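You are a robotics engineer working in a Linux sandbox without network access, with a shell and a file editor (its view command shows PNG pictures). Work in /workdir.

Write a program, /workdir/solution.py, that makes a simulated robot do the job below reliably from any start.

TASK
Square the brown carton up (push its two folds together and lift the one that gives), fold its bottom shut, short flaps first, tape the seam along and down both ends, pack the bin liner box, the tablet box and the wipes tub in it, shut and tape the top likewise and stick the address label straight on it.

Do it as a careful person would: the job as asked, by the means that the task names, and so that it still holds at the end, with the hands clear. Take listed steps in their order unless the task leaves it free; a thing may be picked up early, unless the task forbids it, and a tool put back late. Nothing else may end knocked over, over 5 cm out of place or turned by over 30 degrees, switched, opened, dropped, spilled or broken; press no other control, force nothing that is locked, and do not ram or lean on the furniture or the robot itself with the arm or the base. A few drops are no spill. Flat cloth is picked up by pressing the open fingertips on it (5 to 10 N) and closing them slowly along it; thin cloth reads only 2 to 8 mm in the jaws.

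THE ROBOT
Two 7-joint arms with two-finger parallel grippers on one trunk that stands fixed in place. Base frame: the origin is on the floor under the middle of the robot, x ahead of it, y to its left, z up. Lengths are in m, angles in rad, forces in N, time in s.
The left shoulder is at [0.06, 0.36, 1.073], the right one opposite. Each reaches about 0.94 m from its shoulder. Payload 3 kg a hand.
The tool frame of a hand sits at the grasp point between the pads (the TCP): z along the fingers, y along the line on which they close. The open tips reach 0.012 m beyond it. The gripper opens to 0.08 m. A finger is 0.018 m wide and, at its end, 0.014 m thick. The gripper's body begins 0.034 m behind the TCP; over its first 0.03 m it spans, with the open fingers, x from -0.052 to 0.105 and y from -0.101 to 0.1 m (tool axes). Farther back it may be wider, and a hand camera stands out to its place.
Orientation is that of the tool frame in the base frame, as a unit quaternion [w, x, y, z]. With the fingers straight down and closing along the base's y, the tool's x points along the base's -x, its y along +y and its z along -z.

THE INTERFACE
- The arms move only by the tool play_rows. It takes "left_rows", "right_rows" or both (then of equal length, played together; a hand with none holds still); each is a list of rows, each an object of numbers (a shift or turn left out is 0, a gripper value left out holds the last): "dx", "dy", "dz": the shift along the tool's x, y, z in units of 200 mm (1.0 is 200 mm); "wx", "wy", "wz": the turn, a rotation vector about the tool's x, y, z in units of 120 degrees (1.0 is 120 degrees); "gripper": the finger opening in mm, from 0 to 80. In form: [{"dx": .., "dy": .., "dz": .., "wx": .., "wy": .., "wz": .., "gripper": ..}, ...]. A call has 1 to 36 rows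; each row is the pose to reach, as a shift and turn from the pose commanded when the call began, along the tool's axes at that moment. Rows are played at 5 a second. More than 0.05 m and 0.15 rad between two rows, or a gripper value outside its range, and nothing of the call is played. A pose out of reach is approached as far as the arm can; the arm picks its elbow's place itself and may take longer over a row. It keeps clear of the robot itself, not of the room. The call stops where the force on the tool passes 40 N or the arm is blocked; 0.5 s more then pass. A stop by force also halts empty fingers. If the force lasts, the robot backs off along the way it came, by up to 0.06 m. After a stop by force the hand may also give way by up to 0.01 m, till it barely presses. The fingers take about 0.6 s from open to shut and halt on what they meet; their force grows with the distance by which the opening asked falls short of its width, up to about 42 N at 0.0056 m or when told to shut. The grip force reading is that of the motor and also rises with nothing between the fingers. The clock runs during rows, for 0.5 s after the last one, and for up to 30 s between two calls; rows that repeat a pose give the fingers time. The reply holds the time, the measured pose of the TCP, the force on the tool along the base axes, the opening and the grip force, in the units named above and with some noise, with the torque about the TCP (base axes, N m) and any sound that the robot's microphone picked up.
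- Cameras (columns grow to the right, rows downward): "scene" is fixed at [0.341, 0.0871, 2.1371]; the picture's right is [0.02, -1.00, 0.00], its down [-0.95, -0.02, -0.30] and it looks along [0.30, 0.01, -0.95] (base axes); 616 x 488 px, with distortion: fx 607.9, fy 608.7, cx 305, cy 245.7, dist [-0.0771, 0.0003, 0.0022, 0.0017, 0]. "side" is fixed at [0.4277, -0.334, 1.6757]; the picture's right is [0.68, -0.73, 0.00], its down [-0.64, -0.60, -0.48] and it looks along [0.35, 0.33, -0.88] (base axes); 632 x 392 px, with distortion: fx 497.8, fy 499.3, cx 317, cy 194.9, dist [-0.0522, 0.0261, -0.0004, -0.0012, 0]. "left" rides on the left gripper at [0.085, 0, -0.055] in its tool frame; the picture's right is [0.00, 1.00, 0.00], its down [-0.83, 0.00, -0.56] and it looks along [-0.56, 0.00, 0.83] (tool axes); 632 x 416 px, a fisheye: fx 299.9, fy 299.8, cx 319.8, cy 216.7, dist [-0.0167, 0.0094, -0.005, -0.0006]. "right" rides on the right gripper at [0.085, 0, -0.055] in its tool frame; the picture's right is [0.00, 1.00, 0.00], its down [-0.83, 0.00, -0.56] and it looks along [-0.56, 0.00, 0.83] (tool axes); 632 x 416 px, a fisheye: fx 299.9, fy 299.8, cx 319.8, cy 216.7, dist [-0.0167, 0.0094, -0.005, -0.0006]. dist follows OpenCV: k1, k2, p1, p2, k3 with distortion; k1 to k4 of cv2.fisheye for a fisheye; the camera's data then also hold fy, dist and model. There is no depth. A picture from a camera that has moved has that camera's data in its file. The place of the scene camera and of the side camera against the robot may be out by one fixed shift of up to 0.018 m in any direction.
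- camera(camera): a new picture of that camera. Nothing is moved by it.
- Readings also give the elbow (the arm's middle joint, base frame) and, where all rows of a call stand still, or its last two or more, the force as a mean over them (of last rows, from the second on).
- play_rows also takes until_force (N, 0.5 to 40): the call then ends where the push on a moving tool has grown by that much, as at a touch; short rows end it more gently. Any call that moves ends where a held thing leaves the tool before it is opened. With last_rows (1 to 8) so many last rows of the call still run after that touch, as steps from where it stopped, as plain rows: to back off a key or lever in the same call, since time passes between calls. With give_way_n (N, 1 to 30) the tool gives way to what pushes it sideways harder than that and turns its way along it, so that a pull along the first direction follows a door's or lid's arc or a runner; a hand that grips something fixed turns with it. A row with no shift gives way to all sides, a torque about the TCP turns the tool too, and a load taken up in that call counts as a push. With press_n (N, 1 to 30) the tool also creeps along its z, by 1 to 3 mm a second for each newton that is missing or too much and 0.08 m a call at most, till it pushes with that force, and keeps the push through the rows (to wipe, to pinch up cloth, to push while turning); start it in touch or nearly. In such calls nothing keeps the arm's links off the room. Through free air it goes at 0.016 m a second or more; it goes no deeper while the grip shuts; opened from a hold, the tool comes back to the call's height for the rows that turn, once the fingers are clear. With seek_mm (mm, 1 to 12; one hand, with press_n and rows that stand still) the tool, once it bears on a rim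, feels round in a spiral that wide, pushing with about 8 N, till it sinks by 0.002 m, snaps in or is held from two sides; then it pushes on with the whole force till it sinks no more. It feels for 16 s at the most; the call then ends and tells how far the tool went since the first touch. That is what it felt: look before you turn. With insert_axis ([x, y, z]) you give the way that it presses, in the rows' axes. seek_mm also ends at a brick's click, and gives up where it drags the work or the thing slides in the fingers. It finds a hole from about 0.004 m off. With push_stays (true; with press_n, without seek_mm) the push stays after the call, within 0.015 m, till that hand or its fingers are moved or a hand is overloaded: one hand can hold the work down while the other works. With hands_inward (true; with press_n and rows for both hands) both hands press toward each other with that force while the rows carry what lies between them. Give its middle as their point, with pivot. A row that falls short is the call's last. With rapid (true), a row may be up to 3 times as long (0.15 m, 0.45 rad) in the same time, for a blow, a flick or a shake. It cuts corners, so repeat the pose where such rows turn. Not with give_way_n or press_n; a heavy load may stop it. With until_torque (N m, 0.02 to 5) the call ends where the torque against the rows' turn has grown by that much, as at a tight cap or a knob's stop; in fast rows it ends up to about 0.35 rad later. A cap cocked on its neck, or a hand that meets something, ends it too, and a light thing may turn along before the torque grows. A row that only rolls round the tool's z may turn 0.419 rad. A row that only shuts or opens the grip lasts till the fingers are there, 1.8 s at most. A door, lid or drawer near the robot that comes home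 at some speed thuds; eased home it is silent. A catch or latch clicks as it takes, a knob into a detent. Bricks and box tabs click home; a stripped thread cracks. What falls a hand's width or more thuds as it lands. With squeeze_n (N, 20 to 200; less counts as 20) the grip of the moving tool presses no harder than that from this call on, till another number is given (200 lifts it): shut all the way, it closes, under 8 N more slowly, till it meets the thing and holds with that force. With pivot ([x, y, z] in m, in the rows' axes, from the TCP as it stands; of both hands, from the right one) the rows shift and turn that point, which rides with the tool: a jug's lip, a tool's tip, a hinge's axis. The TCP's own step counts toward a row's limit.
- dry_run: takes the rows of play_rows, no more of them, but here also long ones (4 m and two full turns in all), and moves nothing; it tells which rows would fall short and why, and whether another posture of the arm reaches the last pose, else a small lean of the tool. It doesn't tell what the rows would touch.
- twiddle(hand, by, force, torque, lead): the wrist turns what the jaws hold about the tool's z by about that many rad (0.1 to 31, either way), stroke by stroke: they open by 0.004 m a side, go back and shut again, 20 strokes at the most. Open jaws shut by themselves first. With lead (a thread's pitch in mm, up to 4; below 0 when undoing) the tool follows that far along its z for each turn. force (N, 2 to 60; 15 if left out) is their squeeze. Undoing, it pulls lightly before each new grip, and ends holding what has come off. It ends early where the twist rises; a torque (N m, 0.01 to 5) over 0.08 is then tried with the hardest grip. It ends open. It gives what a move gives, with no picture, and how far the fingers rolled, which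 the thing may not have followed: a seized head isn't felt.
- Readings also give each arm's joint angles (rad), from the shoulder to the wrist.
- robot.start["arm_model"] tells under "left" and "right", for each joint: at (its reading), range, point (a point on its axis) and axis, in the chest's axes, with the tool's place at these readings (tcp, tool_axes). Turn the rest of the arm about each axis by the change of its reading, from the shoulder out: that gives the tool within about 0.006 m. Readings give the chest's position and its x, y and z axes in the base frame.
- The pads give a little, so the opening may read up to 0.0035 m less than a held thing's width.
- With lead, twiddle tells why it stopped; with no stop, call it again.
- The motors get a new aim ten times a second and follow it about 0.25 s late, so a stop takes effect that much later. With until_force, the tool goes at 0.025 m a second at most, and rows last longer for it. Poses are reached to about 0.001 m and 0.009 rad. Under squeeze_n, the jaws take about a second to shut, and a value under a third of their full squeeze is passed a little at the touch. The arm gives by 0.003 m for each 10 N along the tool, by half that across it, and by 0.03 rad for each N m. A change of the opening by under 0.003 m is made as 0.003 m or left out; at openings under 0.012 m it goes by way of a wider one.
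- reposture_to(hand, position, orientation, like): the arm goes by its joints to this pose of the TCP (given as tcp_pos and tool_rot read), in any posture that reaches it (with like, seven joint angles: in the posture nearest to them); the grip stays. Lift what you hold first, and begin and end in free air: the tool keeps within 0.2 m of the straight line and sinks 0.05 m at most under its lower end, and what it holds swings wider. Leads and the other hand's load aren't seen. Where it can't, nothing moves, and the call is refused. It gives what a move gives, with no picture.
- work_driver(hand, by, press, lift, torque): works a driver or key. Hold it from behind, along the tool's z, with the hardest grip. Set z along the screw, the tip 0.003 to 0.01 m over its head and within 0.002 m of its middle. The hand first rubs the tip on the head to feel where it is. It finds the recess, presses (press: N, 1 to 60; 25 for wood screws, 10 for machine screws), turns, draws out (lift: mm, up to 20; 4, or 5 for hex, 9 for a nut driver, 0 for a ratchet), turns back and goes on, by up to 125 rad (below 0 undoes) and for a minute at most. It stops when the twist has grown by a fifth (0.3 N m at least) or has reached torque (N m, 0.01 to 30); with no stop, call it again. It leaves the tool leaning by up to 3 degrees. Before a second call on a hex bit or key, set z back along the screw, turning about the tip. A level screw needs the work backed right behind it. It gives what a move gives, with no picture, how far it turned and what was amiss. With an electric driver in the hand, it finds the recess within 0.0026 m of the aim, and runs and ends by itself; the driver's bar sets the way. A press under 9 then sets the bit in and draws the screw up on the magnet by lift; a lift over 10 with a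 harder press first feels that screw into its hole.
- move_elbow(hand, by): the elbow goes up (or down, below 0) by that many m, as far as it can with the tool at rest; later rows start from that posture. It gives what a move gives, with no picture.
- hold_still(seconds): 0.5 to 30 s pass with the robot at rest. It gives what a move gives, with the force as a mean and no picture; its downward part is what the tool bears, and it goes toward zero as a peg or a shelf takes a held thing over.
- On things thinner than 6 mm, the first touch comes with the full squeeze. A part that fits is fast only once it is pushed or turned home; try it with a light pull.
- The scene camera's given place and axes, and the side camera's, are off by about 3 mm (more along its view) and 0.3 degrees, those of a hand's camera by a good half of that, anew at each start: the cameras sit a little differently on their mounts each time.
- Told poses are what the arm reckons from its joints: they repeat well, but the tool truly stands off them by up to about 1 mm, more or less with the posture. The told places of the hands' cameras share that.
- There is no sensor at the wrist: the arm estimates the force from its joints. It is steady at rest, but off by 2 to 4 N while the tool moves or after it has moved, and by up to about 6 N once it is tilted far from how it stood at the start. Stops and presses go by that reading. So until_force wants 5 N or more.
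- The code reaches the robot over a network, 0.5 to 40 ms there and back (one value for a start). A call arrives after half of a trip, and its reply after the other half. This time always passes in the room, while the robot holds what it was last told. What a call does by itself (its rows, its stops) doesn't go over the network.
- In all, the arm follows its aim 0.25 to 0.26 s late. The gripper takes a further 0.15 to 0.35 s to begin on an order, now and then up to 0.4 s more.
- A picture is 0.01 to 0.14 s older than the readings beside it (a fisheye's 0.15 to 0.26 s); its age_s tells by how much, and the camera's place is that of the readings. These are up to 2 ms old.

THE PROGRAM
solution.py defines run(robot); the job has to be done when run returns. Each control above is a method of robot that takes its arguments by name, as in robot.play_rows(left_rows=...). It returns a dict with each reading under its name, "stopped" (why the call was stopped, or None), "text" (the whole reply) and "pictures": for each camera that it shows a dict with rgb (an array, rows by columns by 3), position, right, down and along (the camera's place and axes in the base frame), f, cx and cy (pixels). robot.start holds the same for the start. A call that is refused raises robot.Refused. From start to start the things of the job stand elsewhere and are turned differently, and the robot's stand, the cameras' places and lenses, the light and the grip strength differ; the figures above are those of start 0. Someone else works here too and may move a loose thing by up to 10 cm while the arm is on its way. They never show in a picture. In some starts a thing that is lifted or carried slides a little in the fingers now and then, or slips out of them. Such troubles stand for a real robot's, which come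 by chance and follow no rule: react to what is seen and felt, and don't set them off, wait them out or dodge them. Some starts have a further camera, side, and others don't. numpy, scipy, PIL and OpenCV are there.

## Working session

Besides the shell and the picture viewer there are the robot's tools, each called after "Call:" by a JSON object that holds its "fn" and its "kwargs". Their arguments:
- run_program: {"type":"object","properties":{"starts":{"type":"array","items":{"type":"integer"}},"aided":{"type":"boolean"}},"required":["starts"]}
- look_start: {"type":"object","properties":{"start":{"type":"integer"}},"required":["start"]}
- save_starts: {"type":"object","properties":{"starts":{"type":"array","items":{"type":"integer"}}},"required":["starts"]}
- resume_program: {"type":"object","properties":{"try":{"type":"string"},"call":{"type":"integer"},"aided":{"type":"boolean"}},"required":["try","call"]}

Start 0 reads:
time: 0.0
left_tcp_pos: [0.5198, 0.4269, 1.0298]
left_tool_rot: [0.0, 0.0, 1.0, 0.0]
left_force: [0.0, 0.0, 0.0]
left_ft_torque: [0.0, 0.0, 0.0]
left_gripper_width: 0.08
left_grip_force: 0.0
left_joint angles: [-0.18, -0.197, 0.035, 2.405, 0.009, 0.934, -0.15]
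left_elbow: [0.079, 0.3608, 1.3991]
right_tcp_pos: [0.4076, -0.0483, 1.0826]
right_tool_rot: [0.0, 0.0, 1.0, 0.0]
right_force: [0.0, 0.0, 0.0]
right_ft_torque: [0.0, 0.0, 0.0]
right_gripper_width: 0.08
right_grip_force: 0.1
right_joint angles: [0.56, -0.253, 0.161, 2.316, 0.045, 1.077, 0.695]
right_elbow: [0.0531, -0.349, 1.3991]
chest position: [-0.0001, 0.0001, 1.073]
chest axes: [[1.0, 0.0, 0.0], [0.0, 1.0, 0.0], [0.0, 0.0, 1.0]]
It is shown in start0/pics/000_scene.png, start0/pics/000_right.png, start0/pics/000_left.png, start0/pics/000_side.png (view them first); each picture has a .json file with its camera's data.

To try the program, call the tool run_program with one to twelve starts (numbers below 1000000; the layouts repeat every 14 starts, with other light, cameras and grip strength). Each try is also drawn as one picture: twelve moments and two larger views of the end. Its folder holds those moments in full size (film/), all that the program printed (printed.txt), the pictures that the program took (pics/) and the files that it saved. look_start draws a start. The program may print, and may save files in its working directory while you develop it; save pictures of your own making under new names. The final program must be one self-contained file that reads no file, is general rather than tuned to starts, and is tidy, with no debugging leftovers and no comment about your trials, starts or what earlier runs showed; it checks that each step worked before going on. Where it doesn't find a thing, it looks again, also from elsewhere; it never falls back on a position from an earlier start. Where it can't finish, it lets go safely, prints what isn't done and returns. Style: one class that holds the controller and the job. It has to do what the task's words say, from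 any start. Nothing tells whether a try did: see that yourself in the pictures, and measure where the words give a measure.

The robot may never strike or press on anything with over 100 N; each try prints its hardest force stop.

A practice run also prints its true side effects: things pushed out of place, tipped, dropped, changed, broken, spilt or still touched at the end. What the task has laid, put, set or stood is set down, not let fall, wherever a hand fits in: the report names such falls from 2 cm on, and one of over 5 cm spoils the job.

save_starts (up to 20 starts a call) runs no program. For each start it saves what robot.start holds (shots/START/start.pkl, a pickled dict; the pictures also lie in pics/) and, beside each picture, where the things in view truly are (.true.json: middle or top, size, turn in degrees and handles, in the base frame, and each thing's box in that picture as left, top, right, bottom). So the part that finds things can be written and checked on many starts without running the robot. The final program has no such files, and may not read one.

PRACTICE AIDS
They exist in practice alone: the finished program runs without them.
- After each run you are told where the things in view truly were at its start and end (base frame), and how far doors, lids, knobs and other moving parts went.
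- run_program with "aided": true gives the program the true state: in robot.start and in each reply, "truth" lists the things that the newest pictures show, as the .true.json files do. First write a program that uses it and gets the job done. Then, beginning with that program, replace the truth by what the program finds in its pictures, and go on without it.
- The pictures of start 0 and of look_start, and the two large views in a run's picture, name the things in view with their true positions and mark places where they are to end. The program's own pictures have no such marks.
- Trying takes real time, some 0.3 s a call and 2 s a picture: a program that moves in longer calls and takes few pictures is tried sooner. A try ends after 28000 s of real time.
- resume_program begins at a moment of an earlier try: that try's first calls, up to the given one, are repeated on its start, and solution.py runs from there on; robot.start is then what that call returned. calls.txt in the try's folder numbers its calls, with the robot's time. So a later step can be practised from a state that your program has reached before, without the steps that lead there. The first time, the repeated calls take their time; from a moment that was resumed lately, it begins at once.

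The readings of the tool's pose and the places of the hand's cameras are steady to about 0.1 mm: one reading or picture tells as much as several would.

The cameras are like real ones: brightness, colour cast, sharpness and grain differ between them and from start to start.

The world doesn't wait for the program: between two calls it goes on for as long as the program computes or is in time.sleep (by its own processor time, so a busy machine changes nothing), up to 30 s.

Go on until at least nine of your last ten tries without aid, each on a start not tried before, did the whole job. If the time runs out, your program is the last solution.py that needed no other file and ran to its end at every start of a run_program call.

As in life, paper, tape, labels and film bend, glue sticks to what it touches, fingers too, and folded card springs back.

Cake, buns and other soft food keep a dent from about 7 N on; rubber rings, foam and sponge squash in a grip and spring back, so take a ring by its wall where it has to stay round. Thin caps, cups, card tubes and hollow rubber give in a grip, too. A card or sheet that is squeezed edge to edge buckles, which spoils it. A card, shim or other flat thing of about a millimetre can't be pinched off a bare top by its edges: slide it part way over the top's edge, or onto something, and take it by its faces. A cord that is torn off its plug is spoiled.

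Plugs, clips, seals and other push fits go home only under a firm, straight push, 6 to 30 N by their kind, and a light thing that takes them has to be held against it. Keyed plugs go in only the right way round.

```bash
cd /workdir; ls -laR . | head -60; nproc; free -g; python3 -c "import numpy, scipy, cv2, PIL; print(numpy.__version__, scipy.__version__, cv2.__version__, PIL.__version__)"; python3 --version; pip list 2>/dev/null
```

```text
.:
total 16
drwxr-xr-x  4 agent agent 4096 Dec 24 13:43 .
drwxr-xr-x 22 root  root  4096 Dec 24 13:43 ..
drwxr-xr-x  2 agent agent 4096 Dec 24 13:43 pics
drwxr-xr-x  3 agent agent 4096 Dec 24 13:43 start0

./pics:
total 8
drwxr-xr-x 2 agent agent 4096 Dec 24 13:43 .
drwxr-xr-x 4 agent agent 4096 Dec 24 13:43 ..

./start0:
total 12
drwxr-xr-x 3 agent agent 4096 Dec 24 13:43 .
drwxr-xr-x 4 agent agent 4096 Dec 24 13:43 ..
drwxr-xr-x 2 agent agent 4096 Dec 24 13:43 pics

./start0/pics:
total 1456
drwxr-xr-x 2 agent agent   4096 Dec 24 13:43 .
drwxr-xr-x 3 agent agent   4096 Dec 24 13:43 ..
-rw-r--r-- 1 agent agent    270 Jan  1  1970 000_left.json
-rw-r--r-- 1 agent agent 302219 Jan  1  1970 000_left.png
-rw-r--r-- 1 agent agent    268 Jan  1  1970 000_right.json
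-rw-r--r-- 1 agent agent 344968 Jan  1  1970 000_right.png
-rw-r--r-- 1 agent agent    274 Jan  1  1970 000_scene.json
-rw-r--r-- 1 agent agent 446216 Jan  1  1970 000_scene.png
-rw-r--r-- 1 agent agent    278 Jan  1  1970 000_side.json
-rw-r--r-- 1 agent agent 364787 Jan  1  1970 000_side.png
2
               total        used        free      shared  buff/cache   available
Mem:               3           0           3           0           0           3
Swap:              0           0           0
2.3.5 1.16.1 4.12.0 12.3.0
Python 3.13.15
```

View /workdir/start0/pics/000_scene.png

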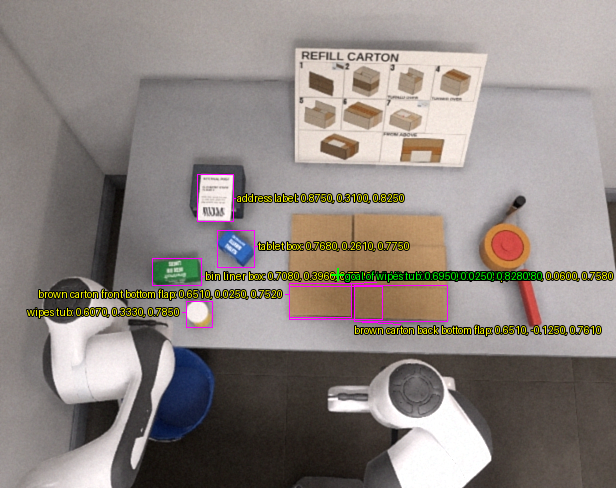

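View /workdir/start0/pics/000_side.png

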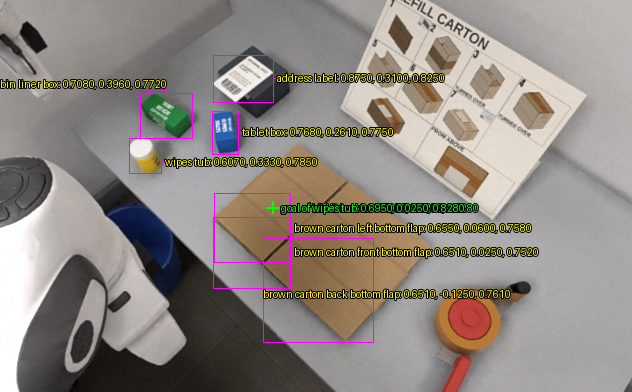

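View /workdir/start0/pics/000_left.png

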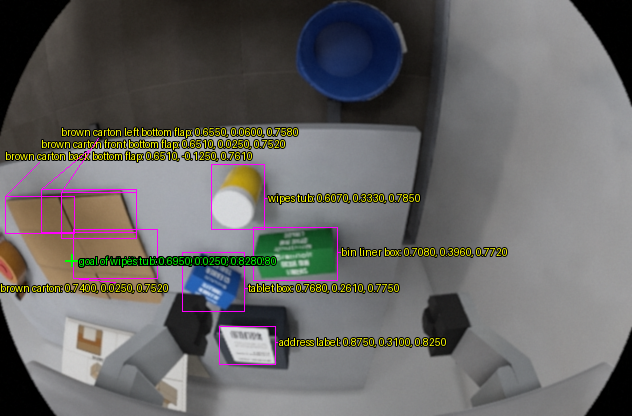

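View /workdir/start0/pics/000_right.png

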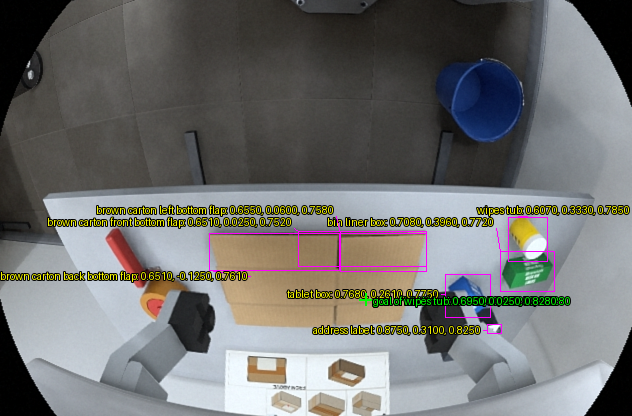

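Call:
{"fn": "save_starts", "kwargs": {"starts": [0,1,2,3,4,5,6,7,8,9,10,11,12,13]}}

```text
shots/0: start.pkl, pics/000_scene.true.json, pics/000_right.true.json, pics/000_left.true.json, pics/000_side.true.json
shots/1: start.pkl, pics/000_scene.true.json, pics/000_right.true.json, pics/000_left.true.json, pics/000_side.true.json
shots/2: start.pkl, pics/000_scene.true.json, pics/000_right.true.json, pics/000_left.true.json, pics/000_side.true.json
shots/3: start.pkl, pics/000_scene.true.json, pics/000_right.true.json, pics/000_left.true.json, pics/000_side.true.json
shots/4: start.pkl, pics/000_scene.true.json, pics/000_right.true.json, pics/000_left.true.json, pics/000_side.true.json
shots/5: start.pkl, pics/000_scene.true.json, pics/000_right.true.json, pics/000_left.true.json, pics/000_side.true.json
shots/6: start.pkl, pics/000_scene.true.json, pics/000_right.true.json, pics/000_left.true.json, pics/000_side.true.json
shots/7: start.pkl, pics/000_scene.true.json, pics/000_right.true.json, pics/000_left.true.json, pics/000_side.true.json
shots/8: start.pkl, pics/000_scene.true.json, pics/000_right.true.json, pics/000_left.true.json, pics/000_side.true.json
shots/9: start.pkl, pics/000_scene.true.json, pics/000_right.true.json, pics/000_left.true.json, pics/000_side.true.json
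shots/10: start.pkl, pics/000_scene.true.json, pics/000_right.true.json, pics/000_left.true.json, pics/000_side.true.json
shots/11: start.pkl, pics/000_scene.true.json, pics/000_right.true.json, pics/000_left.true.json, pics/000_side.true.json
shots/12: start.pkl, pics/000_scene.true.json, pics/000_right.true.json, pics/000_left.true.json, pics/000_side.true.json
shots/13: start.pkl, pics/000_scene.true.json, pics/000_right.true.json, pics/000_left.true.json, pics/000_side.true.json
```

```bash
cd /workdir; cat start0/pics/*.json; ls shots shots/0 shots/0/pics; cat shots/0/pics/*scene*.true.json
```

```text
{"position": [0.4344, 0.4275, 1.0837], "right": [0.0005, 1.0, 0.0009], "down": [0.826, -0.0008, 0.5637], "along": [0.5637, 0.0005, -0.826], "f": 299.9, "cx": 319.8, "cy": 216.7, "fy": 299.8, "dist": [-0.0167, 0.0094, -0.005, -0.0006], "model": "fisheye", "age_s": 0.205}{"position": [0.3231, -0.0483, 1.1373], "right": [0.001, 1.0, 0.0007], "down": [0.826, -0.0011, 0.5636], "along": [0.5636, -0.0, -0.826], "f": 299.9, "cx": 319.8, "cy": 216.7, "fy": 299.8, "dist": [-0.0167, 0.0094, -0.005, -0.0006], "model": "fisheye", "age_s": 0.192}{"position": [0.341, 0.0871, 2.1371], "right": [0.0221, -0.9998, 0.0], "down": [-0.9537, -0.0211, -0.2999], "along": [0.2998, 0.0066, -0.954], "f": 607.9, "cx": 305.0, "cy": 245.7, "fy": 608.7, "dist": [-0.0771, 0.0003, 0.0022, 0.0017, 0], "model": "radial", "age_s": 0.073}{"position": [0.4277, -0.334, 1.6757], "right": [0.6833, -0.7301, 0.0], "down": [-0.6409, -0.5999, -0.4789], "along": [0.3497, 0.3272, -0.8779], "f": 497.8, "cx": 317.0, "cy": 194.9, "fy": 499.3, "dist": [-0.0522, 0.0261, -0.0004, -0.0012, 0], "model": "radial", "age_s": 0.077}shots:
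0
1
10
11
12
13
2
3
4
5
6
7
8
9

shots/0:
pics
start.pkl

shots/0/pics:
000_left.json
000_left.png
000_left.true.json
000_right.json
000_right.png
000_right.true.json
000_scene.json
000_scene.png
000_scene.true.json
000_side.json
000_side.png
000_side.true.json
{"time_s": 0.0, "things": [{"name": "brown carton", "centre": [0.74, 0.025, 0.752], "size": [0.22, 0.101, 0.004], "yaw": -90.0, "tilt": 0, "foot_top_z": [0.75, 0.753]}, {"name": "bin liner box", "centre": [0.708, 0.396, 0.772], "size": [0.105, 0.045, 0.045], "yaw": 97.0, "tilt": 0, "foot_top_z": [0.75, 0.795], "box": [152, 258, 201, 285]}, {"name": "brown carton inside", "top": [0.695, 0.025, 0.828], "size": [0.208, 0.138], "yaw": -90.0}, {"name": "tablet box", "centre": [0.768, 0.261, 0.775], "size": [0.075, 0.042, 0.05], "yaw": -127.0, "tilt": 0, "foot_top_z": [0.75, 0.8], "box": [217, 230, 254, 267]}, {"name": "wipes tub", "centre": [0.607, 0.333, 0.785], "size": [0.048, 0.048, 0.071], "yaw": 42.0, "tilt": 0, "foot_top_z": [0.75, 0.821], "box": [186, 301, 212, 327]}, {"name": "address label", "centre": [0.875, 0.31, 0.825], "size": [0.076, 0.114, 0.0], "yaw": -90.0, "tilt": 0, "foot_top_z": [0.824, 0.826], "box": [197, 174, 233, 221]}, {"name": "brown carton back bottom flap", "centre": [0.651, -0.125, 0.761], "handles": [[0.621, -0.161, 0.761]], "moves": "turns", "axis": [0.0, -1.0, 0.0], "pivot": [0.689, -0.125, 0.761], "now": 0.0, "shut_open": [90.0, 0.0], "box": [354, 285, 447, 321]}, {"name": "brown carton front bottom flap", "centre": [0.651, 0.025, 0.752], "handles": [[0.621, 0.061, 0.752]], "moves": "turns", "axis": [0.0, 1.0, 0.0], "pivot": [0.689, 0.025, 0.752], "now": 0.0, "shut_open": [90.0, 0.0], "box": [289, 286, 382, 319]}, {"name": "brown carton left bottom flap", "centre": [0.655, 0.06, 0.758],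 "handles": [[0.625, 0.036, 0.759]], "moves": "turns", "axis": [0.0, -1.0, 0.03], "pivot": [0.693, 0.06, 0.758], "now": 0.0, "shut_open": [90.0, 0.0], "box": [289, 283, 351, 317]}]}
```

```bash
cd /workdir; mkdir -p dev; cat > dev/a.py <<'E'
import pickle, json, numpy as np
for s in range(14):
    d=pickle.load(open(f'shots/{s}/start.pkl','rb'))
    if s==0:
        print(d.keys())
        for k,v in d.items():
            if k not in('pictures',): print(k, v)
        print({k:(v if k!='rgb' else v.shape) for k,v in d['pictures']['scene'].items()})
    print('---',s, d['left_tcp_pos'], d['right_tcp_pos'], d['chest position'], list(d['pictures']), [d['pictures'][c]['rgb'].shape for c in d['pictures']])
    print(d['pictures']['scene']['position'],d['pictures']['scene']['f'])
    seen={}
    for c in d['pictures']:
        for t in json.load(open(f'shots/{s}/pics/000_{c}.true.json'))['things']:
            seen[t['name']]=t
    for n,t in sorted(seen.items()):
        print('  ',n,{k:v for k,v in t.items() if k not in('name','box','moves','shut_open','tilt')})
E
python3 dev/a.py | cut -c1-2500 | head -130
```

```text
dict_keys(['stopped', 'text', 'time', 'left_tcp_pos', 'left_tool_rot', 'left_force', 'left_ft_torque', 'left_gripper_width', 'left_grip_force', 'left_joint angles', 'left_elbow', 'right_tcp_pos', 'right_tool_rot', 'right_force', 'right_ft_torque', 'right_gripper_width', 'right_grip_force', 'right_joint angles', 'right_elbow', 'chest position', 'chest axes', 'pictures', 'arm_model'])
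stopped None
text time: 0.0
left_tcp_pos: [0.5198, 0.4269, 1.0298]
left_tool_rot: [0.0, 0.0, 1.0, 0.0]
left_force: [0.0, 0.0, 0.0]
left_ft_torque: [0.0, 0.0, 0.0]
left_gripper_width: 0.08
left_grip_force: 0.0
left_joint angles: [-0.18, -0.197, 0.035, 2.405, 0.009, 0.934, -0.15]
left_elbow: [0.079, 0.3608, 1.3991]
right_tcp_pos: [0.4076, -0.0483, 1.0826]
right_tool_rot: [0.0, 0.0, 1.0, 0.0]
right_force: [0.0, 0.0, 0.0]
right_ft_torque: [0.0, 0.0, 0.0]
right_gripper_width: 0.08
right_grip_force: 0.1
right_joint angles: [0.56, -0.253, 0.161, 2.316, 0.045, 1.077, 0.695]
right_elbow: [0.0531, -0.349, 1.3991]
chest position: [-0.0001, 0.0001, 1.073]
chest axes: [[1.0, 0.0, 0.0], [0.0, 1.0, 0.0], [0.0, 0.0, 1.0]]
time 0.0
left_tcp_pos [0.5198, 0.4269, 1.0298]
left_tool_rot [0.0, 0.0, 1.0, 0.0]
left_force [0.0, 0.0, 0.0]
left_ft_torque [0.0, 0.0, 0.0]
left_gripper_width 0.08
left_grip_force 0.0
left_joint angles [-0.18, -0.197, 0.035, 2.405, 0.009, 0.934, -0.15]
left_elbow [0.079, 0.3608, 1.3991]
right_tcp_pos [0.4076, -0.0483, 1.0826]
right_tool_rot [0.0, 0.0, 1.0, 0.0]
right_force [0.0, 0.0, 0.0]
right_ft_torque [0.0, 0.0, 0.0]
right_gripper_width 0.08
right_grip_force 0.1
right_joint angles [0.56, -0.253, 0.161, 2.316, 0.045, 1.077, 0.695]
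right_elbow [0.0531, -0.349, 1.3991]
chest position [-0.0001, 0.0001, 1.073]
chest axes [[1.0, 0.0, 0.0], [0.0, 1.0, 0.0], [0.0, 0.0, 1.0]]
arm_model {'left': {'at': [-0.17994, -0.19705, 0.03526, 2.40506, 0.00838, 0.93358, -0.15045], 'range': [[-2.86234, 2.86234], [-1.72788, 1.72788], [-2.86234, 2.86234], [0.10472, 3.03687], [-2.86234, 2.86234], [-0.57596, 3.12414], [-3.64774, 2.07694]], 'point': [[0.06, 0.36, 0.0], [0.06, 0.36, 0.0], [-0.0009, 0.3489, 0.3099], [0.0792, 0.3605, 0.326], [0.433, 0.4135, 0.1638], [0.433, 0.4135, 0.1638], [0.52, 0.4267, 0.0568]], 'axis': [[0.0, 0.0, -1.0], [-0.179, 0.9839, 0.0], [0.1926, 0.035, -0.9807], [-0.1449, 0.9894, 0.0069], [-0.7946, -0.1205, 0.5951], [-0.1498, 0.9887, 0.0001], [0.0001, -0.0001, 1.0]], 'slides': [False, False, False, False, False, False, False], 'tcp': [0.52, 0.4267, -0.0432], 'tool_axes': [[-1.0, 0.0001, 0.0001], [0.0001, 1.0, 0.0001], [-0.0001, 0.0001, -1.0]]}, 'right': {'at': [0.56025, -0.25272, 0.16092, 2.31535, 0.0459, 1.07652, 0.69482], 'range': [[-2.86234, 2.86234], [-1.72788, 1.72788], [-2.86234, 2.86234], [0.10472, 3.03687], [-2.86234, 2.86234], [-0.57596, 3.12414], [-3.64774, 2.07694]], 'point': [[0.06, -0.36, 0.0], [0.06, -0.36, 0.0], [-0.0069, -0.402, 0.306], [0.0528, -0.3489, 0.3263], [0.3402, -0.1046, 0.2166], [0.3402, -0.1046, 0.2166], [0.4078, -0.0483, 0.1096]], 'axis': [[0.0, 0.0, 1.0], [-0.5314, 0.8471, 0.0], [-0.2118, -0.1329, 0.9682], [-0.656, 0.7537, -0.0401], [0.6763, 0.5634, -0.4746], [-0.6399, 0.7685, 0.0003], [-0.0003, 0.0001, -1.0]], 'slides': [False, False, False, False, False, False, False], 'tcp': [0.4077, -0.0483, 0.0096], 'tool_axes': [[-1.0, 0.0005, 0.0003], [0.0005, 1.0, 0.0001], [-0.0003, 0.0001, -1.0]]}}
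{'position': array([0.341 , 0.0871, 2.1371]), 'right': array([ 0.0221, -0.9998,  0.    ]), 'down': array([-0.9537, -0.0211, -0.2999]), 'along': array([ 0.2998,  0.0066, -0.954 ]), 'f': 607.9, 'cx': 305.0, 'cy': 245.7, 'fy': 608.7, 'dist': array([-0.0771,  0.0003,  0.0022,  0.0017,  0.    ]), 'model': 'radial', 'age_s': 0.073, 'rgb': (488, 616, 3)}
--- 0 [0.5198, 0.4269, 1.0298] [0.4076, -0.0483, 1.0826] [-0.0001, 0.0001, 1.073] ['scene', 'right', 'left', 'side'] [(488, 616, 3), (416, 632, 3), (416, 632, 3), (392, 632, 3)]
[0.341  0.0871 2.1371] 607.9
   address label {'centre': [0.875, 0.31, 0.825], 'size': [0.076, 0.114, 0.0], 'yaw': -90.0, 'foot_top_z': [0.824, 0.826]}
   bin liner box {'centre': [0.708, 0.396, 0.772], 'size': [0.105, 0.045, 0.045], 'yaw': 97.0, 'foot_top_z': [0.75, 0.795]}
   brown carton {'centre': [0.74, 0.025, 0.752], 'size': [0.22, 0.101, 0.004], 'yaw': -90.0, 'foot_top_z': [0.75, 0.753]}
   brown carton back bottom flap {'centre': [0.651, -0.125, 0.761], 'handles': [[0.621, -0.161, 0.761]], 'axis': [0.0, -1.0, 0.0], 'pivot': [0.689, -0.125, 0.761], 'now': 0.0}
   brown carton front bottom flap {'centre': [0.651, 0.025, 0.752], 'handles': [[0.621, 0.061, 0.752]], 'axis': [0.0, 1.0, 0.0], 'pivot': [0.689, 0.025, 0.752], 'now': 0.0}
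   brown carton inside {'top': [0.695, 0.025, 0.828], 'size': [0.208, 0.138], 'yaw': -90.0}
   brown carton left bottom flap {'centre': [0.655, 0.06, 0.758], 'handles': [[0.625, 0.036, 0.759]], 'axis': [0.0, -1.0, 0.03], 'pivot': [0.693, 0.06, 0.758], 'now': 0.0}
   tablet box {'centre': [0.768, 0.261, 0.775], 'size': [0.075, 0.042, 0.05], 'yaw': -127.0, 'foot_top_z': [0.75, 0.8]}
   wipes tub {'centre': [0.607, 0.333, 0.785], 'size': [0.048, 0.048, 0.071], 'yaw': 42.0, 'foot_top_z': [0.75, 0.821]}
--- 1 [0.4495, 0.3102, 1.0852] [0.6642, -0.1206, 1.0531] [0.0001, -0.0, 1.073] ['scene', 'right', 'left', 'side'] [(488, 616, 3), (416, 632, 3), (416, 632, 3), (392, 632, 3)]
[0.8476 0.1023 1.7966] 477.4
   address label {'centre': [0.875, 0.31, 0.825], 'size': [0.076, 0.114, 0.0], 'yaw': -90.0, 'foot_top_z': [0.824, 0.826]}
   bin liner box {'centre': [0.655, 0.329, 0.772], 'size': [0.105, 0.045, 0.045], 'yaw': 119.0, 'foot_top_z': [0.75, 0.795]}
   brown carton {'centre': [0.74, 0.025, 0.752], 'size': [0.22, 0.101, 0.004], 'yaw': -90.0, 'foot_top_z': [0.75, 0.753]}
   brown carton back bottom flap {'centre': [0.651, -0.125, 0.761], 'handles': [[0.621, -0.161, 0.761]], 'axis': [0.0, -1.0, 0.0], 'pivot': [0.689, -0.125, 0.761], 'now': 0.0}
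   brown carton back top flap {'centre': [0.829, -0.125, 0.761], 'handles': [[0.859, -0.125, 0.761]], 'axis': [0.0, 1.0, 0.0], 'pivot': [0.791, -0.125, 0.761], 'now': 0.0}
   brown carton back wall {'centre': [0.74, -0.125, 0.761], 'axis': [-1.0, 0.0, 0.0], 'pivot': [0.74, -0.235, 0.759], 'now': 178.0}
   brown carton front bottom flap {'centre': [0.651, 0.025, 0.752], 'handles': [[0.621, 0.061, 0.752]], 'axis': [0.0, 1.0, 0.0], 'pivot': [0.689, 0.025, 0.752], 'now': 0.0}
   brown carton front top flap {'centre': [0.829, 0.025, 0.752], 'handles': [[0.859, 0.025, 0.752]], 'axis': [0.0, -1.0, 0.0], 'pivot': [0.791, 0.025, 0.752], 'now': 0.0}
   brown carton inside {'top': [0.695, 0.025, 0.828], 'size': [0.208, 0.138], 'yaw': -90.0}
   brown carton left bottom flap {'centre': [0.655, 0.06, 0.758], 'handles': [[0.625, 0.036, 0.759]], 'axis': [0.0, -1.0, 0.03], 'pivot': [0.693, 0.06, 0.758], 'now': 0.0}
   brown carton left wall {'centre': [0.74, 0.06, 0.758], 'axis': [-1.0, 0.0, 0.0], 'pivot': [0.74, -0.015, 0.759], 'now': 2.0}
   brown carton right bottom flap {'centre': [0.655, -0.16, 0.754], 'handles': [[0.625, -0.136, 0.754]], 'axis': [0.0, 1.0, -0.03], 'pivot': [0.693, -0.16, 0.754], 'now': -0.0}
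   brown carton right top flap {'centre': [0.825, -0.16, 0.754], 'handles': [[0.855, -0.16, 0.754]], 'axis': [0.0, -1.0, 0.03], 'pivot': [0.787, -0.16, 0.754], 'now': -0.0}
   brown carton right wall {'centre': [0.74, -0.16, 0.754], 'axis': [-1.0, 0.0, 0.0], 'pivot': [0.74, -0.085, 0.753], 'now': 2.0}
   tablet box {'centre': [0.798, 0.194, 0.775], 'size': [0.075, 0.042, 0.05], 'yaw': -126.0, 'foot_top_z': [0.75, 0.8]}
   wipes tub {'centre': [0.719, 0.227, 0.785], 'size': [0.048, 0.048, 0.071], 'yaw': 177.0, 'foot_top_z': [0.75, 0.821]}
--- 2 [0.5612, 0.4075, 1.0822] [0.5958, -0.1107, 1.0978] [0.0, -0.0001, 1.073] ['scene', 'right', 'left', 'side'] [(488, 616, 3), (416, 632, 3), (416, 632, 3), (392, 632, 3)]
[0.8001 0.2899 1.7975] 455.9
   address label {'centre': [0.853, 0.32, 0.825], 'size': [0.076, 0.114, 0.0], 'yaw': -87.0, 'foot_top_z': [0.824, 0.826]}
   bin liner box {'centre': [0.729, 0.339, 0.772], 'size': [0.105, 0.045, 0.045], 'yaw': 157.0, 'foot_top_z': [0.75, 0.795]}
   brown carton {'centre': [0.668, -0.035, 0.752], 'size': [0.22, 0.101, 0.004], 'yaw': -60.0, 'foot_top_z': [0.75, 0.753]}
   brown carton back bottom flap {'centre': [0.665, -0.209, 0.761], 'handles': [[0.657, -0.255, 0.761]], 'axis': [0.5, -0.87, 0.0], 'pivot': [0.699, -0.19, 0.761], 'now': 0.0}
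   brown carton back top flap {'centre': [0.82, -0.121, 0.761], 'handles': [[0.845, -0.106, 0.761]], 'axis': [-0.5, 0.87, 0.0], 'pivot': [0.786, -0.14, 0.761], 'now': 0.0}
   brown carton back wall {'centre': [0.742, -0.165, 0.761], 'axis': [-0.87, -0.5, 0.0], 'pivot': [0.797, -0.26, 0.759], 'now': 178.0}
   brown carton front bottom flap {'centre': [0.591, -0.079, 0.752], 'handles': [[0.547, -0.063, 0.752]], 'axis': [-0.5, 0.87, 0.0], 'pivot': [0.624, -0.06, 0.752], 'now': 0.0}
   brown carton front top flap {'centre': [0.745, 0.009, 0.752], 'handles': [[0.771, 0.024, 0.752]], 'axis': [0.5, -0.87, 0.0], 'pivot': [0.712, -0.01, 0.752], 'now': 0.0}
   brown carton inside {'top': [0.629, -0.057, 0.828], 'size': [0.208, 0.138], 'yaw': -60.0}
   brown carton left bottom flap {'centre': [0.577, -0.047, 0.758], 'handles': [[0.563, -0.082, 0.759]], 'axis': [0.5, -0.87, 0.03], 'pivot': [0.61, -0.028, 0.758], 'now': 0.0}
   brown carton left top flap {'centre': [0.724, 0.038, 0.758], 'handles': [[0.75, 0.053, 0.758]], 'axis': [-0.5, 0.87, -0.03], 'pivot': [0.691, 0.019, 0.758], 'now': 0.0}
   brown carton left wall {'centre': [0.65, -0.004, 0.758], 'axis': [-0.87, -0.5, 0.0], 'pivot': [0.688, -0.069, 0.759], 'now': 2.0}
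   brown carton right bottom flap {'centre': [0.686, -0.238, 0.754], 'handles': [[0.648, -0.232, 0.754]], 'axis': [-0.5, 0.87, -0.03], 'pivot': [0.719, -0.219, 0.754], 'now': -0.0}
   brown carton right wall {'centre': [0.76, -0.195, 0.754], 'axis': [-0.87, -0.5, 0.0], 'pivot': [0.723, -0.13, 0.753], 'now': 2.0}
   tablet box {'centre': [0.764, 0.22, 0.775], 'size': [0.075, 0.042, 0.05], 'yaw': -75.0, 'foot_top_z': [0.75, 0.8]}
   wipes tub {'centre': [0.843, 0.211, 0.785], 'size': [0.048, 0.048, 0.071], 'yaw': 99.0, 'foot_top_z': [0.75, 0.821]}
--- 3 [0.5667, 0.3436, 1.0722] [0.6176, -0.1248, 1.0575] [-0.0, 0.0001, 1.073] ['scene', 'right', 'left', 'side'] [(488, 616, 3), (416, 632, 3), (416, 632, 3), (392, 632, 3)]
[0.4724 0.0694 1.7082] 513.8
   address label {'centre': [0.928, 0.32, 0.825], 'size': [0.076, 0.114, 0.0], 'yaw': -101.0, 'foot_top_z': [0.824, 0.826]}
   bin liner box {'centre': [0.676, 0.429, 0.772], 'size': [0.105, 0.045, 0.045], 'yaw': -156.0, 'foot_top_z': [0.75, 0.795]}
   brown carton {'centre': [0.652, -0.002, 0.752], 'size': [0.22, 0.101, 0.004], 'yaw': 74.0, 'foot_top_z': [0.75, 0.753]}
   brown carton back bottom flap {'centre': [0.779, 0.118, 0.761], 'handles': [[0.817, 0.144, 0.761]], 'axis': [0.28, 0.96, 0.0], 'pivot': [0.742, 0.128, 0.761], 'now': 0.0}
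   brown carton back top flap {'centre': [0.608, 0.167, 0.761], 'handles': [[0.579, 0.175, 0.761]], 'axis': [-0.28, -0.96, 0.0], 'pivot': [0.645, 0.156, 0.761], 'now': 0.0}
   brown carton back wall {'centre': [0.693, 0.142, 0.761], 'axis': [0.96, -0.28, 0.0], 'pivot': [0.724, 0.248, 0.759], 'now': 178.0}
   brown carton front bottom flap {'centre': [0.737, -0.027, 0.752], 'handles': [[0.756, -0.069, 0.752]], 'axis': [-0.28, -0.96, 0.0], 'pivot': [0.701, -0.016, 0.752], 'now': 0.0}
   brown carton front top flap {'centre': [0.567, 0.022, 0.752], 'handles': [[0.538, 0.031, 0.752]], 'axis': [0.28, 0.96, 0.0], 'pivot': [0.603, 0.012, 0.752], 'now': 0.0}
   brown carton inside {'top': [0.695, -0.014, 0.828], 'size': [0.208, 0.138], 'yaw': 74.0}
   brown carton left bottom flap {'centre': [0.724, -0.059, 0.758], 'handles': [[0.759, -0.044, 0.759]], 'axis': [0.28, 0.96, 0.03], 'pivot': [0.687, -0.049, 0.758], 'now': 0.0}
   brown carton left top flap {'centre': [0.561, -0.012, 0.758], 'handles': [[0.532, -0.004, 0.758]], 'axis': [-0.28, -0.96, -0.03], 'pivot': [0.597, -0.023, 0.758], 'now': 0.0}
   brown carton left wall {'centre': [0.642, -0.036, 0.758], 'axis': [0.96, -0.28, 0.0], 'pivot': [0.663, 0.036, 0.759], 'now': 2.0}
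   brown carton right top flap {'centre': [0.621, 0.199, 0.754], 'handles': [[0.593, 0.207, 0.754]], 'axis': [0.28, 0.96, 0.03], 'pivot': [0.658, 0.189, 0.754], 'now': -0.0}
   brown carton right wall {'centre': [0.703, 0.176, 0.754], 'axis': [0.96, -0.28, 0.0], 'pivot': [0.682, 0.104, 0.753], 'now': 2.0}
   tablet box {'centre': [0.818, 0.35, 0.775], 'size': [0.075, 0.042, 0.05], 'yaw': 46.0, 'foot_top_z': [0.75, 0.8]}
   wipes tub {'centre': [0.628, 0.339, 0.785], 'size': [0.048, 0.048, 0.071], 'yaw': -97.0, 'foot_top_z': [0.75, 0.821]}
--- 4 [0.4818, 0.2731, 1.046] [0.5053, -0.0956, 1.0536] [-0.0001, -0.0, 1.0729] ['scene', 'right', 'left', 'side'] [(488, 616, 3), (416, 632, 3), (416, 632, 3), (392, 632, 3)]
[0.5496 0.164  1.7526] 562.7
   address label {'centre': [0.88, 0.338, 0.825], 'size': [0.076, 0.114, 0.0], 'yaw': -78.0, 'foot_top_z': [0.824, 0.826]}
   bin liner box {'centre': [0.675, 0.335, 0.772], 'size': [0.105, 0.045, 0.045], 'yaw': 75.0, 'foot_top_z': [0.75, 0.795]}
   brown carton {'centre': [0.739, 0.019, 0.752], 'size': [0.22, 0.101, 0.004], 'yaw': -110.0, 'foot_top_z': [0.75, 0.753]}
   brown carton back bottom flap {'centre': [0.604, -0.091, 0.761], 'handles': [[0.564, -0.114, 0.761]], 'axis': [-0.34, -0.94, 0.0], 'pivot': [0.64, -0.104, 0.761], 'now': 0.0}
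   brown carton back top flap {'centre': [0.771, -0.152, 0.761], 'handles': [[0.799, -0.162, 0.761]], 'axis': [0.34, 0.94, 0.0], 'pivot': [0.735, -0.139, 0.761], 'now': 0.0}
   brown carton back wall {'centre': [0.687, -0.122, 0.761], 'axis': [-0.94, 0.34, 0.0], 'pivot': [0.65, -0.225, 0.759], 'now': 178.0}
   brown carton front bottom flap {'centre': [0.655, 0.05, 0.752], 'handles': [[0.639, 0.093, 0.752]], 'axis': [0.34, 0.94, 0.0], 'pivot': [0.691, 0.037, 0.752], 'now': 0.0}
   brown carton front top flap {'centre': [0.822, -0.011, 0.752], 'handles': [[0.85, -0.021, 0.752]], 'axis': [-0.34, -0.94, 0.0], 'pivot': [0.786, 0.002, 0.752], 'now': 0.0}
   brown carton inside {'top': [0.697, 0.035, 0.828], 'size': [0.208, 0.138], 'yaw': -110.0}
   brown carton left bottom flap {'centre': [0.671, 0.081, 0.758], 'handles': [[0.635, 0.069, 0.759]], 'axis': [-0.34, -0.94, 0.03], 'pivot': [0.707, 0.068, 0.758], 'now': 0.0}
   brown carton left wall {'centre': [0.751, 0.052, 0.758], 'axis': [-0.94, 0.34, 0.0], 'pivot': [0.725, -0.018, 0.759], 'now': 2.0}
   brown carton right bottom flap {'centre': [0.595, -0.125, 0.754], 'handles': [[0.576, -0.093, 0.754]], 'axis': [0.34, 0.94, -0.03], 'pivot': [0.631, -0.139, 0.754], 'now': -0.0}
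   tablet box {'centre': [0.761, 0.21, 0.775], 'size': [0.075, 0.042, 0.05], 'yaw': -21.0, 'foot_top_z': [0.75, 0.8]}
   wipes tub {'centre': [0.634, 0.221, 0.785], 'size': [0.048, 0.048, 0.071], 'yaw': -86.0, 'foot_top_z': [0.75, 0.821]}
--- 5 [0.5239, 0.3451, 1.0812] [0.656, -0.1822, 1.015] [0.0001, 0.0, 1.073] ['scene', 'right', 'left', 'side'] [(488, 616, 3), (416, 632, 3), (416, 632, 3), (392, 632, 3)]
[0.3598 0.0867 1.7755] 577.2
   address label {'centre': [0.857, 0.331, 0.825], 'size': [0.076, 0.114, 0.0], 'yaw': -60.0, 'foot_top_z': [0.824, 0.826]}
   bin liner box {'centre': [0.695, 0.293, 0.772], 'size': [0.105, 0.045, 0.045], 'yaw': 153.0, 'foot_top_z': [0.75, 0.795]}
   brown carton {'centre': [0.705, 0.005, 0.752], 'size': [0.22, 0.101, 0.004], 'yaw': -93.0, 'foot_top_z': [0.75, 0.753]}
   brown carton back bottom flap {'centre': [0.608, -0.14, 0.761], 'handles': [[0.577, -0.174, 0.761]], 'axis': [-0.06, -1.0, 0.0], 'pivot': [0.646, -0.142, 0.761], 'now': 0.0}
   brown carton back top flap {'centre': [0.786, -0.15, 0.761], 'handles': [[0.815, -0.151, 0.761]], 'axis': [0.06, 1.0, 0.0], 'pivot': [0.748, -0.147, 0.761], 'now': 0.0}Traceback (most recent call last):
  File "/workdir/dev/a.py", line 16, in <module>
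    print('  ',n,{k:v for k,v in t.items() if k not in('name','box','moves','shut_open','tilt')})
    ~~~~~^^^^^^^^^^^^^^^^^^^^^^^^^^^^^^^^^^^^^^^^^^^^^^^^^^^^^^^^^^^^^^^^^^^^^^^^^^^^^^^^^^^^^^^^
BrokenPipeError: [Errno 32] Broken pipe
```

```bash
cd /workdir; cat > dev/m.py <<'E'
from PIL import Image
for part in range(3):
    W=Image.new('RGB',(640*3,500*2))
    for i in range(6):
        s=part*6+i
        if s>13: break
        im=Image.open(f'shots/{s}/pics/000_scene.png'); W.paste(im,((i%3)*640,(i//3)*500))
    W.save(f'dev/m{part}.png')
E
python3 dev/m.py
```

```text
(no output)
```

View /workdir/dev/m0.png

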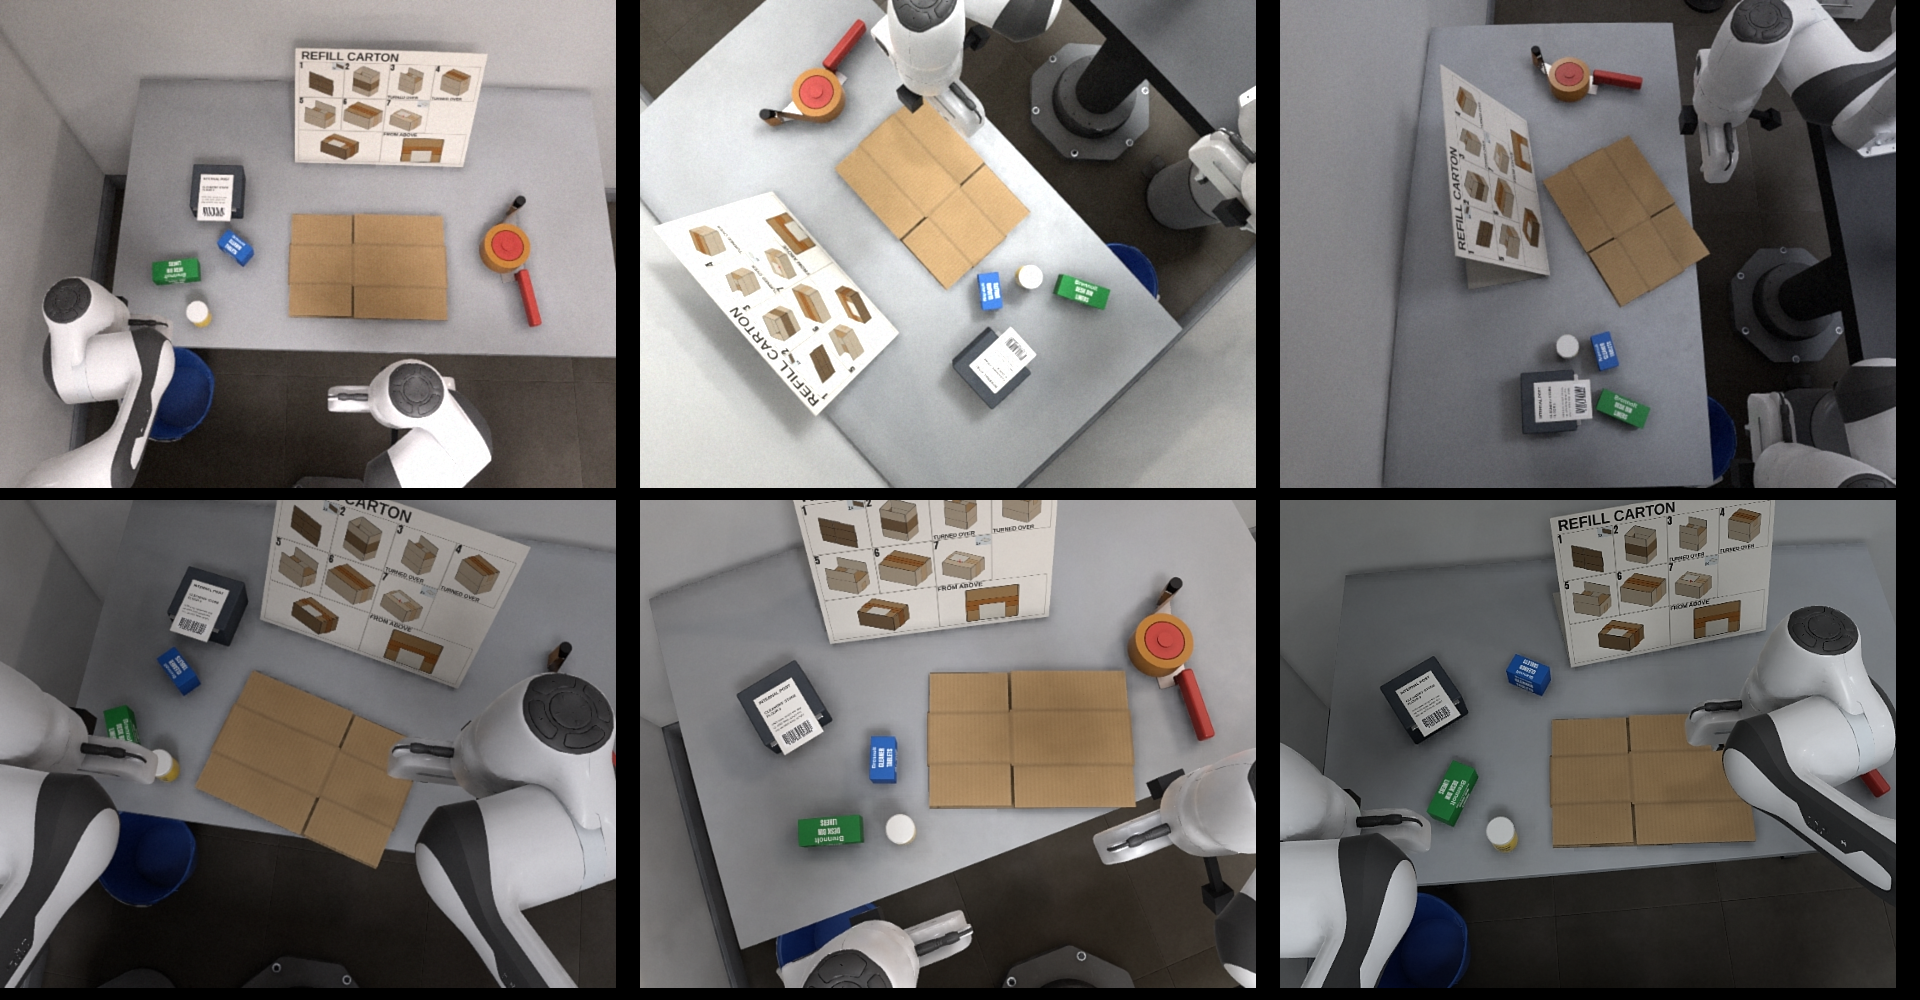

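View /workdir/dev/m1.png

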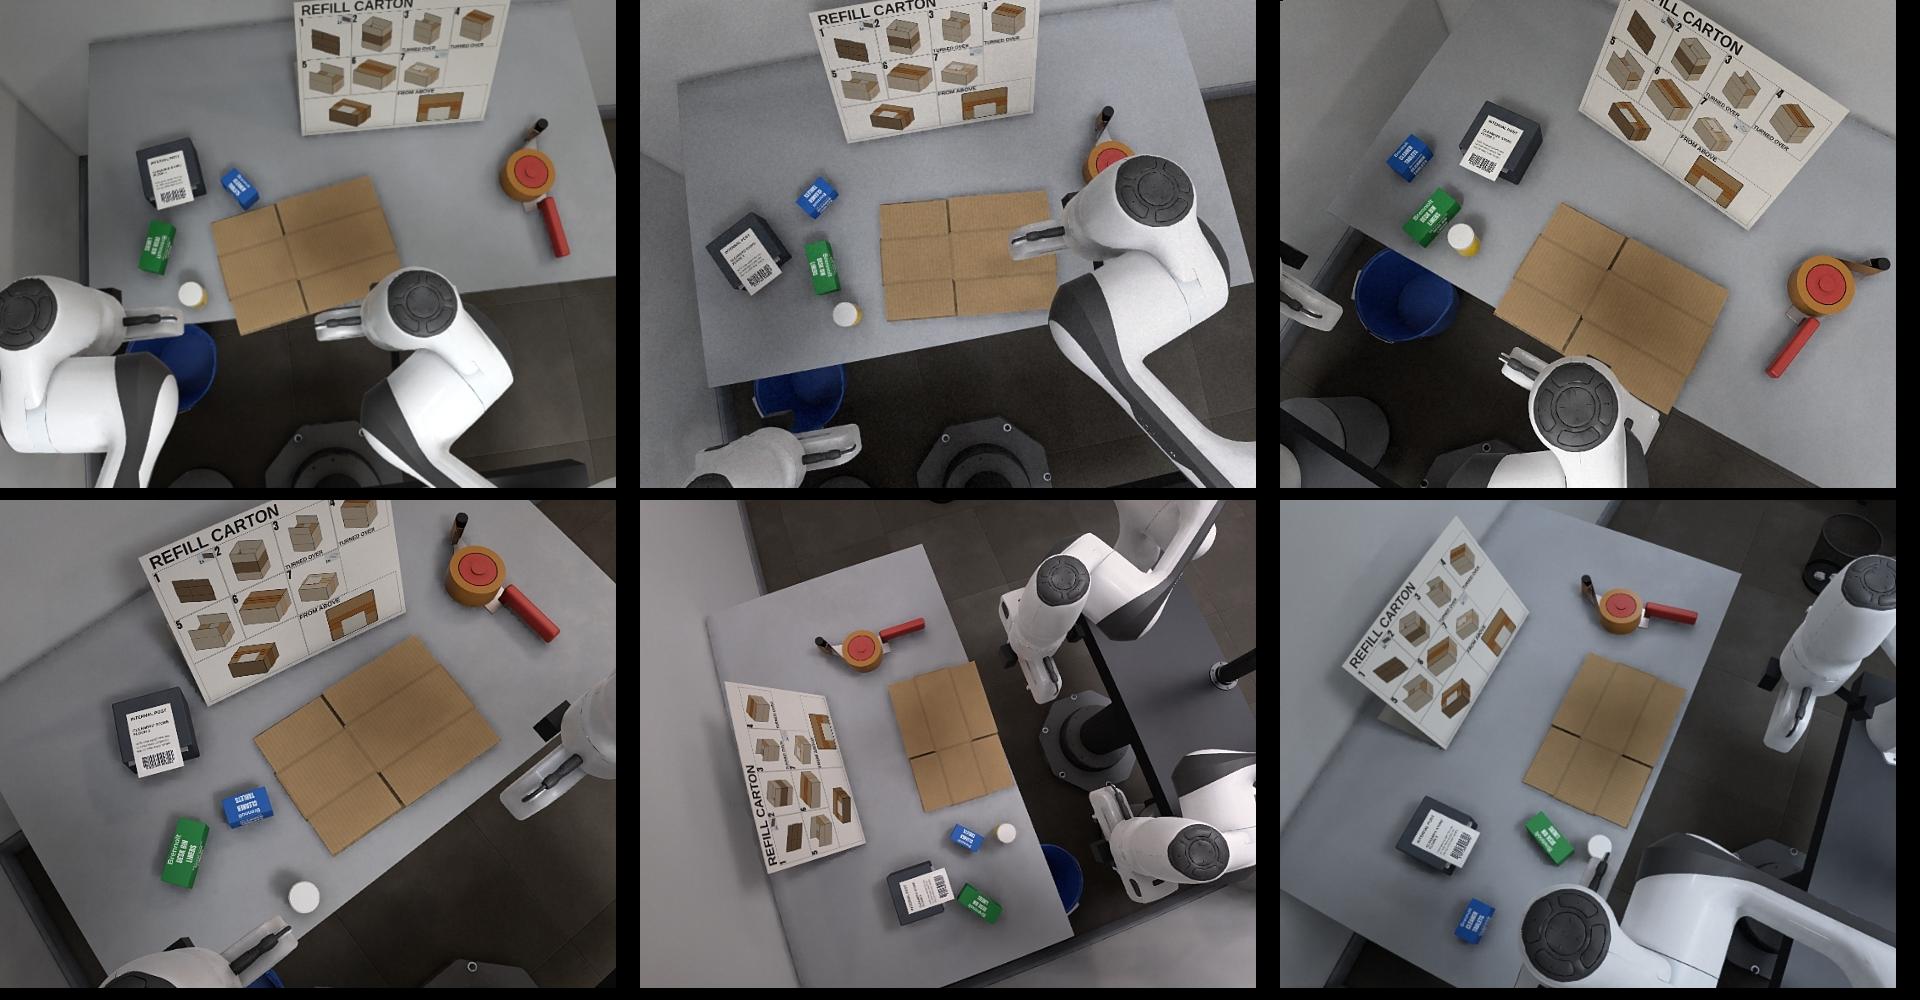

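```bash
cd /workdir; cat > dev/a.py <<'E'
import pickle, json, numpy as np
for s in range(14):
    d=pickle.load(open(f'shots/{s}/start.pkl','rb'))
    seen={}
    for c in d['pictures']:
        for t in json.load(open(f'shots/{s}/pics/000_{c}.true.json'))['things']:
            seen[t['name']]=t
    o=f'{s} '
    for n in ['brown carton','address label','bin liner box','tablet box','wipes tub']:
        t=seen.get(n)
        o+= f"{n[:5]} {t['centre'][:2]} {t['yaw']:.0f} | " if t else 'none |'
    print(o, [n for n in seen if 'carton' not in n and n not in ['address label','bin liner box','tablet box','wipes tub']], set(str(t.get('size')) for t in seen.values())if s in (0,9,13) else '', seen['brown carton']['centre'][2])
E
python3 dev/a.py
```

```text
0 brown [0.74, 0.025] -90 | addre [0.875, 0.31] -90 | bin l [0.708, 0.396] 97 | table [0.768, 0.261] -127 | wipes [0.607, 0.333] 42 |  [] {'[0.208, 0.138]', '[0.076, 0.114, 0.0]', '[0.22, 0.101, 0.004]', '[0.048, 0.048, 0.071]', '[0.075, 0.042, 0.05]', 'None', '[0.105, 0.045, 0.045]'} 0.752
1 brown [0.74, 0.025] -90 | addre [0.875, 0.31] -90 | bin l [0.655, 0.329] 119 | table [0.798, 0.194] -126 | wipes [0.719, 0.227] 177 |  []  0.752
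2 brown [0.668, -0.035] -60 | addre [0.853, 0.32] -87 | bin l [0.729, 0.339] 157 | table [0.764, 0.22] -75 | wipes [0.843, 0.211] 99 |  []  0.752
3 brown [0.652, -0.002] 74 | addre [0.928, 0.32] -101 | bin l [0.676, 0.429] -156 | table [0.818, 0.35] 46 | wipes [0.628, 0.339] -97 |  []  0.752
4 brown [0.739, 0.019] -110 | addre [0.88, 0.338] -78 | bin l [0.675, 0.335] 75 | table [0.761, 0.21] -21 | wipes [0.634, 0.221] -86 |  []  0.752
5 brown [0.705, 0.005] -93 | addre [0.857, 0.331] -60 | bin l [0.695, 0.293] 153 | table [0.928, 0.144] 61 | wipes [0.607, 0.204] -92 |  ['red tape gun']  0.752
6 brown [0.646, 0.101] -79 | addre [0.831, 0.295] -81 | bin l [0.702, 0.341] 162 | table [0.812, 0.156] -143 | wipes [0.591, 0.268] -71 |  []  0.752Traceback (most recent call last):
  File "/workdir/dev/a.py", line 12, in <module>
    print(o, [n for n in seen if 'carton' not in n and n not in ['address label','bin liner box','tablet box','wipes tub']], set(str(t.get('size')) for t in seen.values())if s in (0,9,13) else '', seen['brown carton']['centre'][2])
                                                                                                                                                                                                     ~~~~^^^^^^^^^^^^^^^^
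KeyError: 'brown carton'
```

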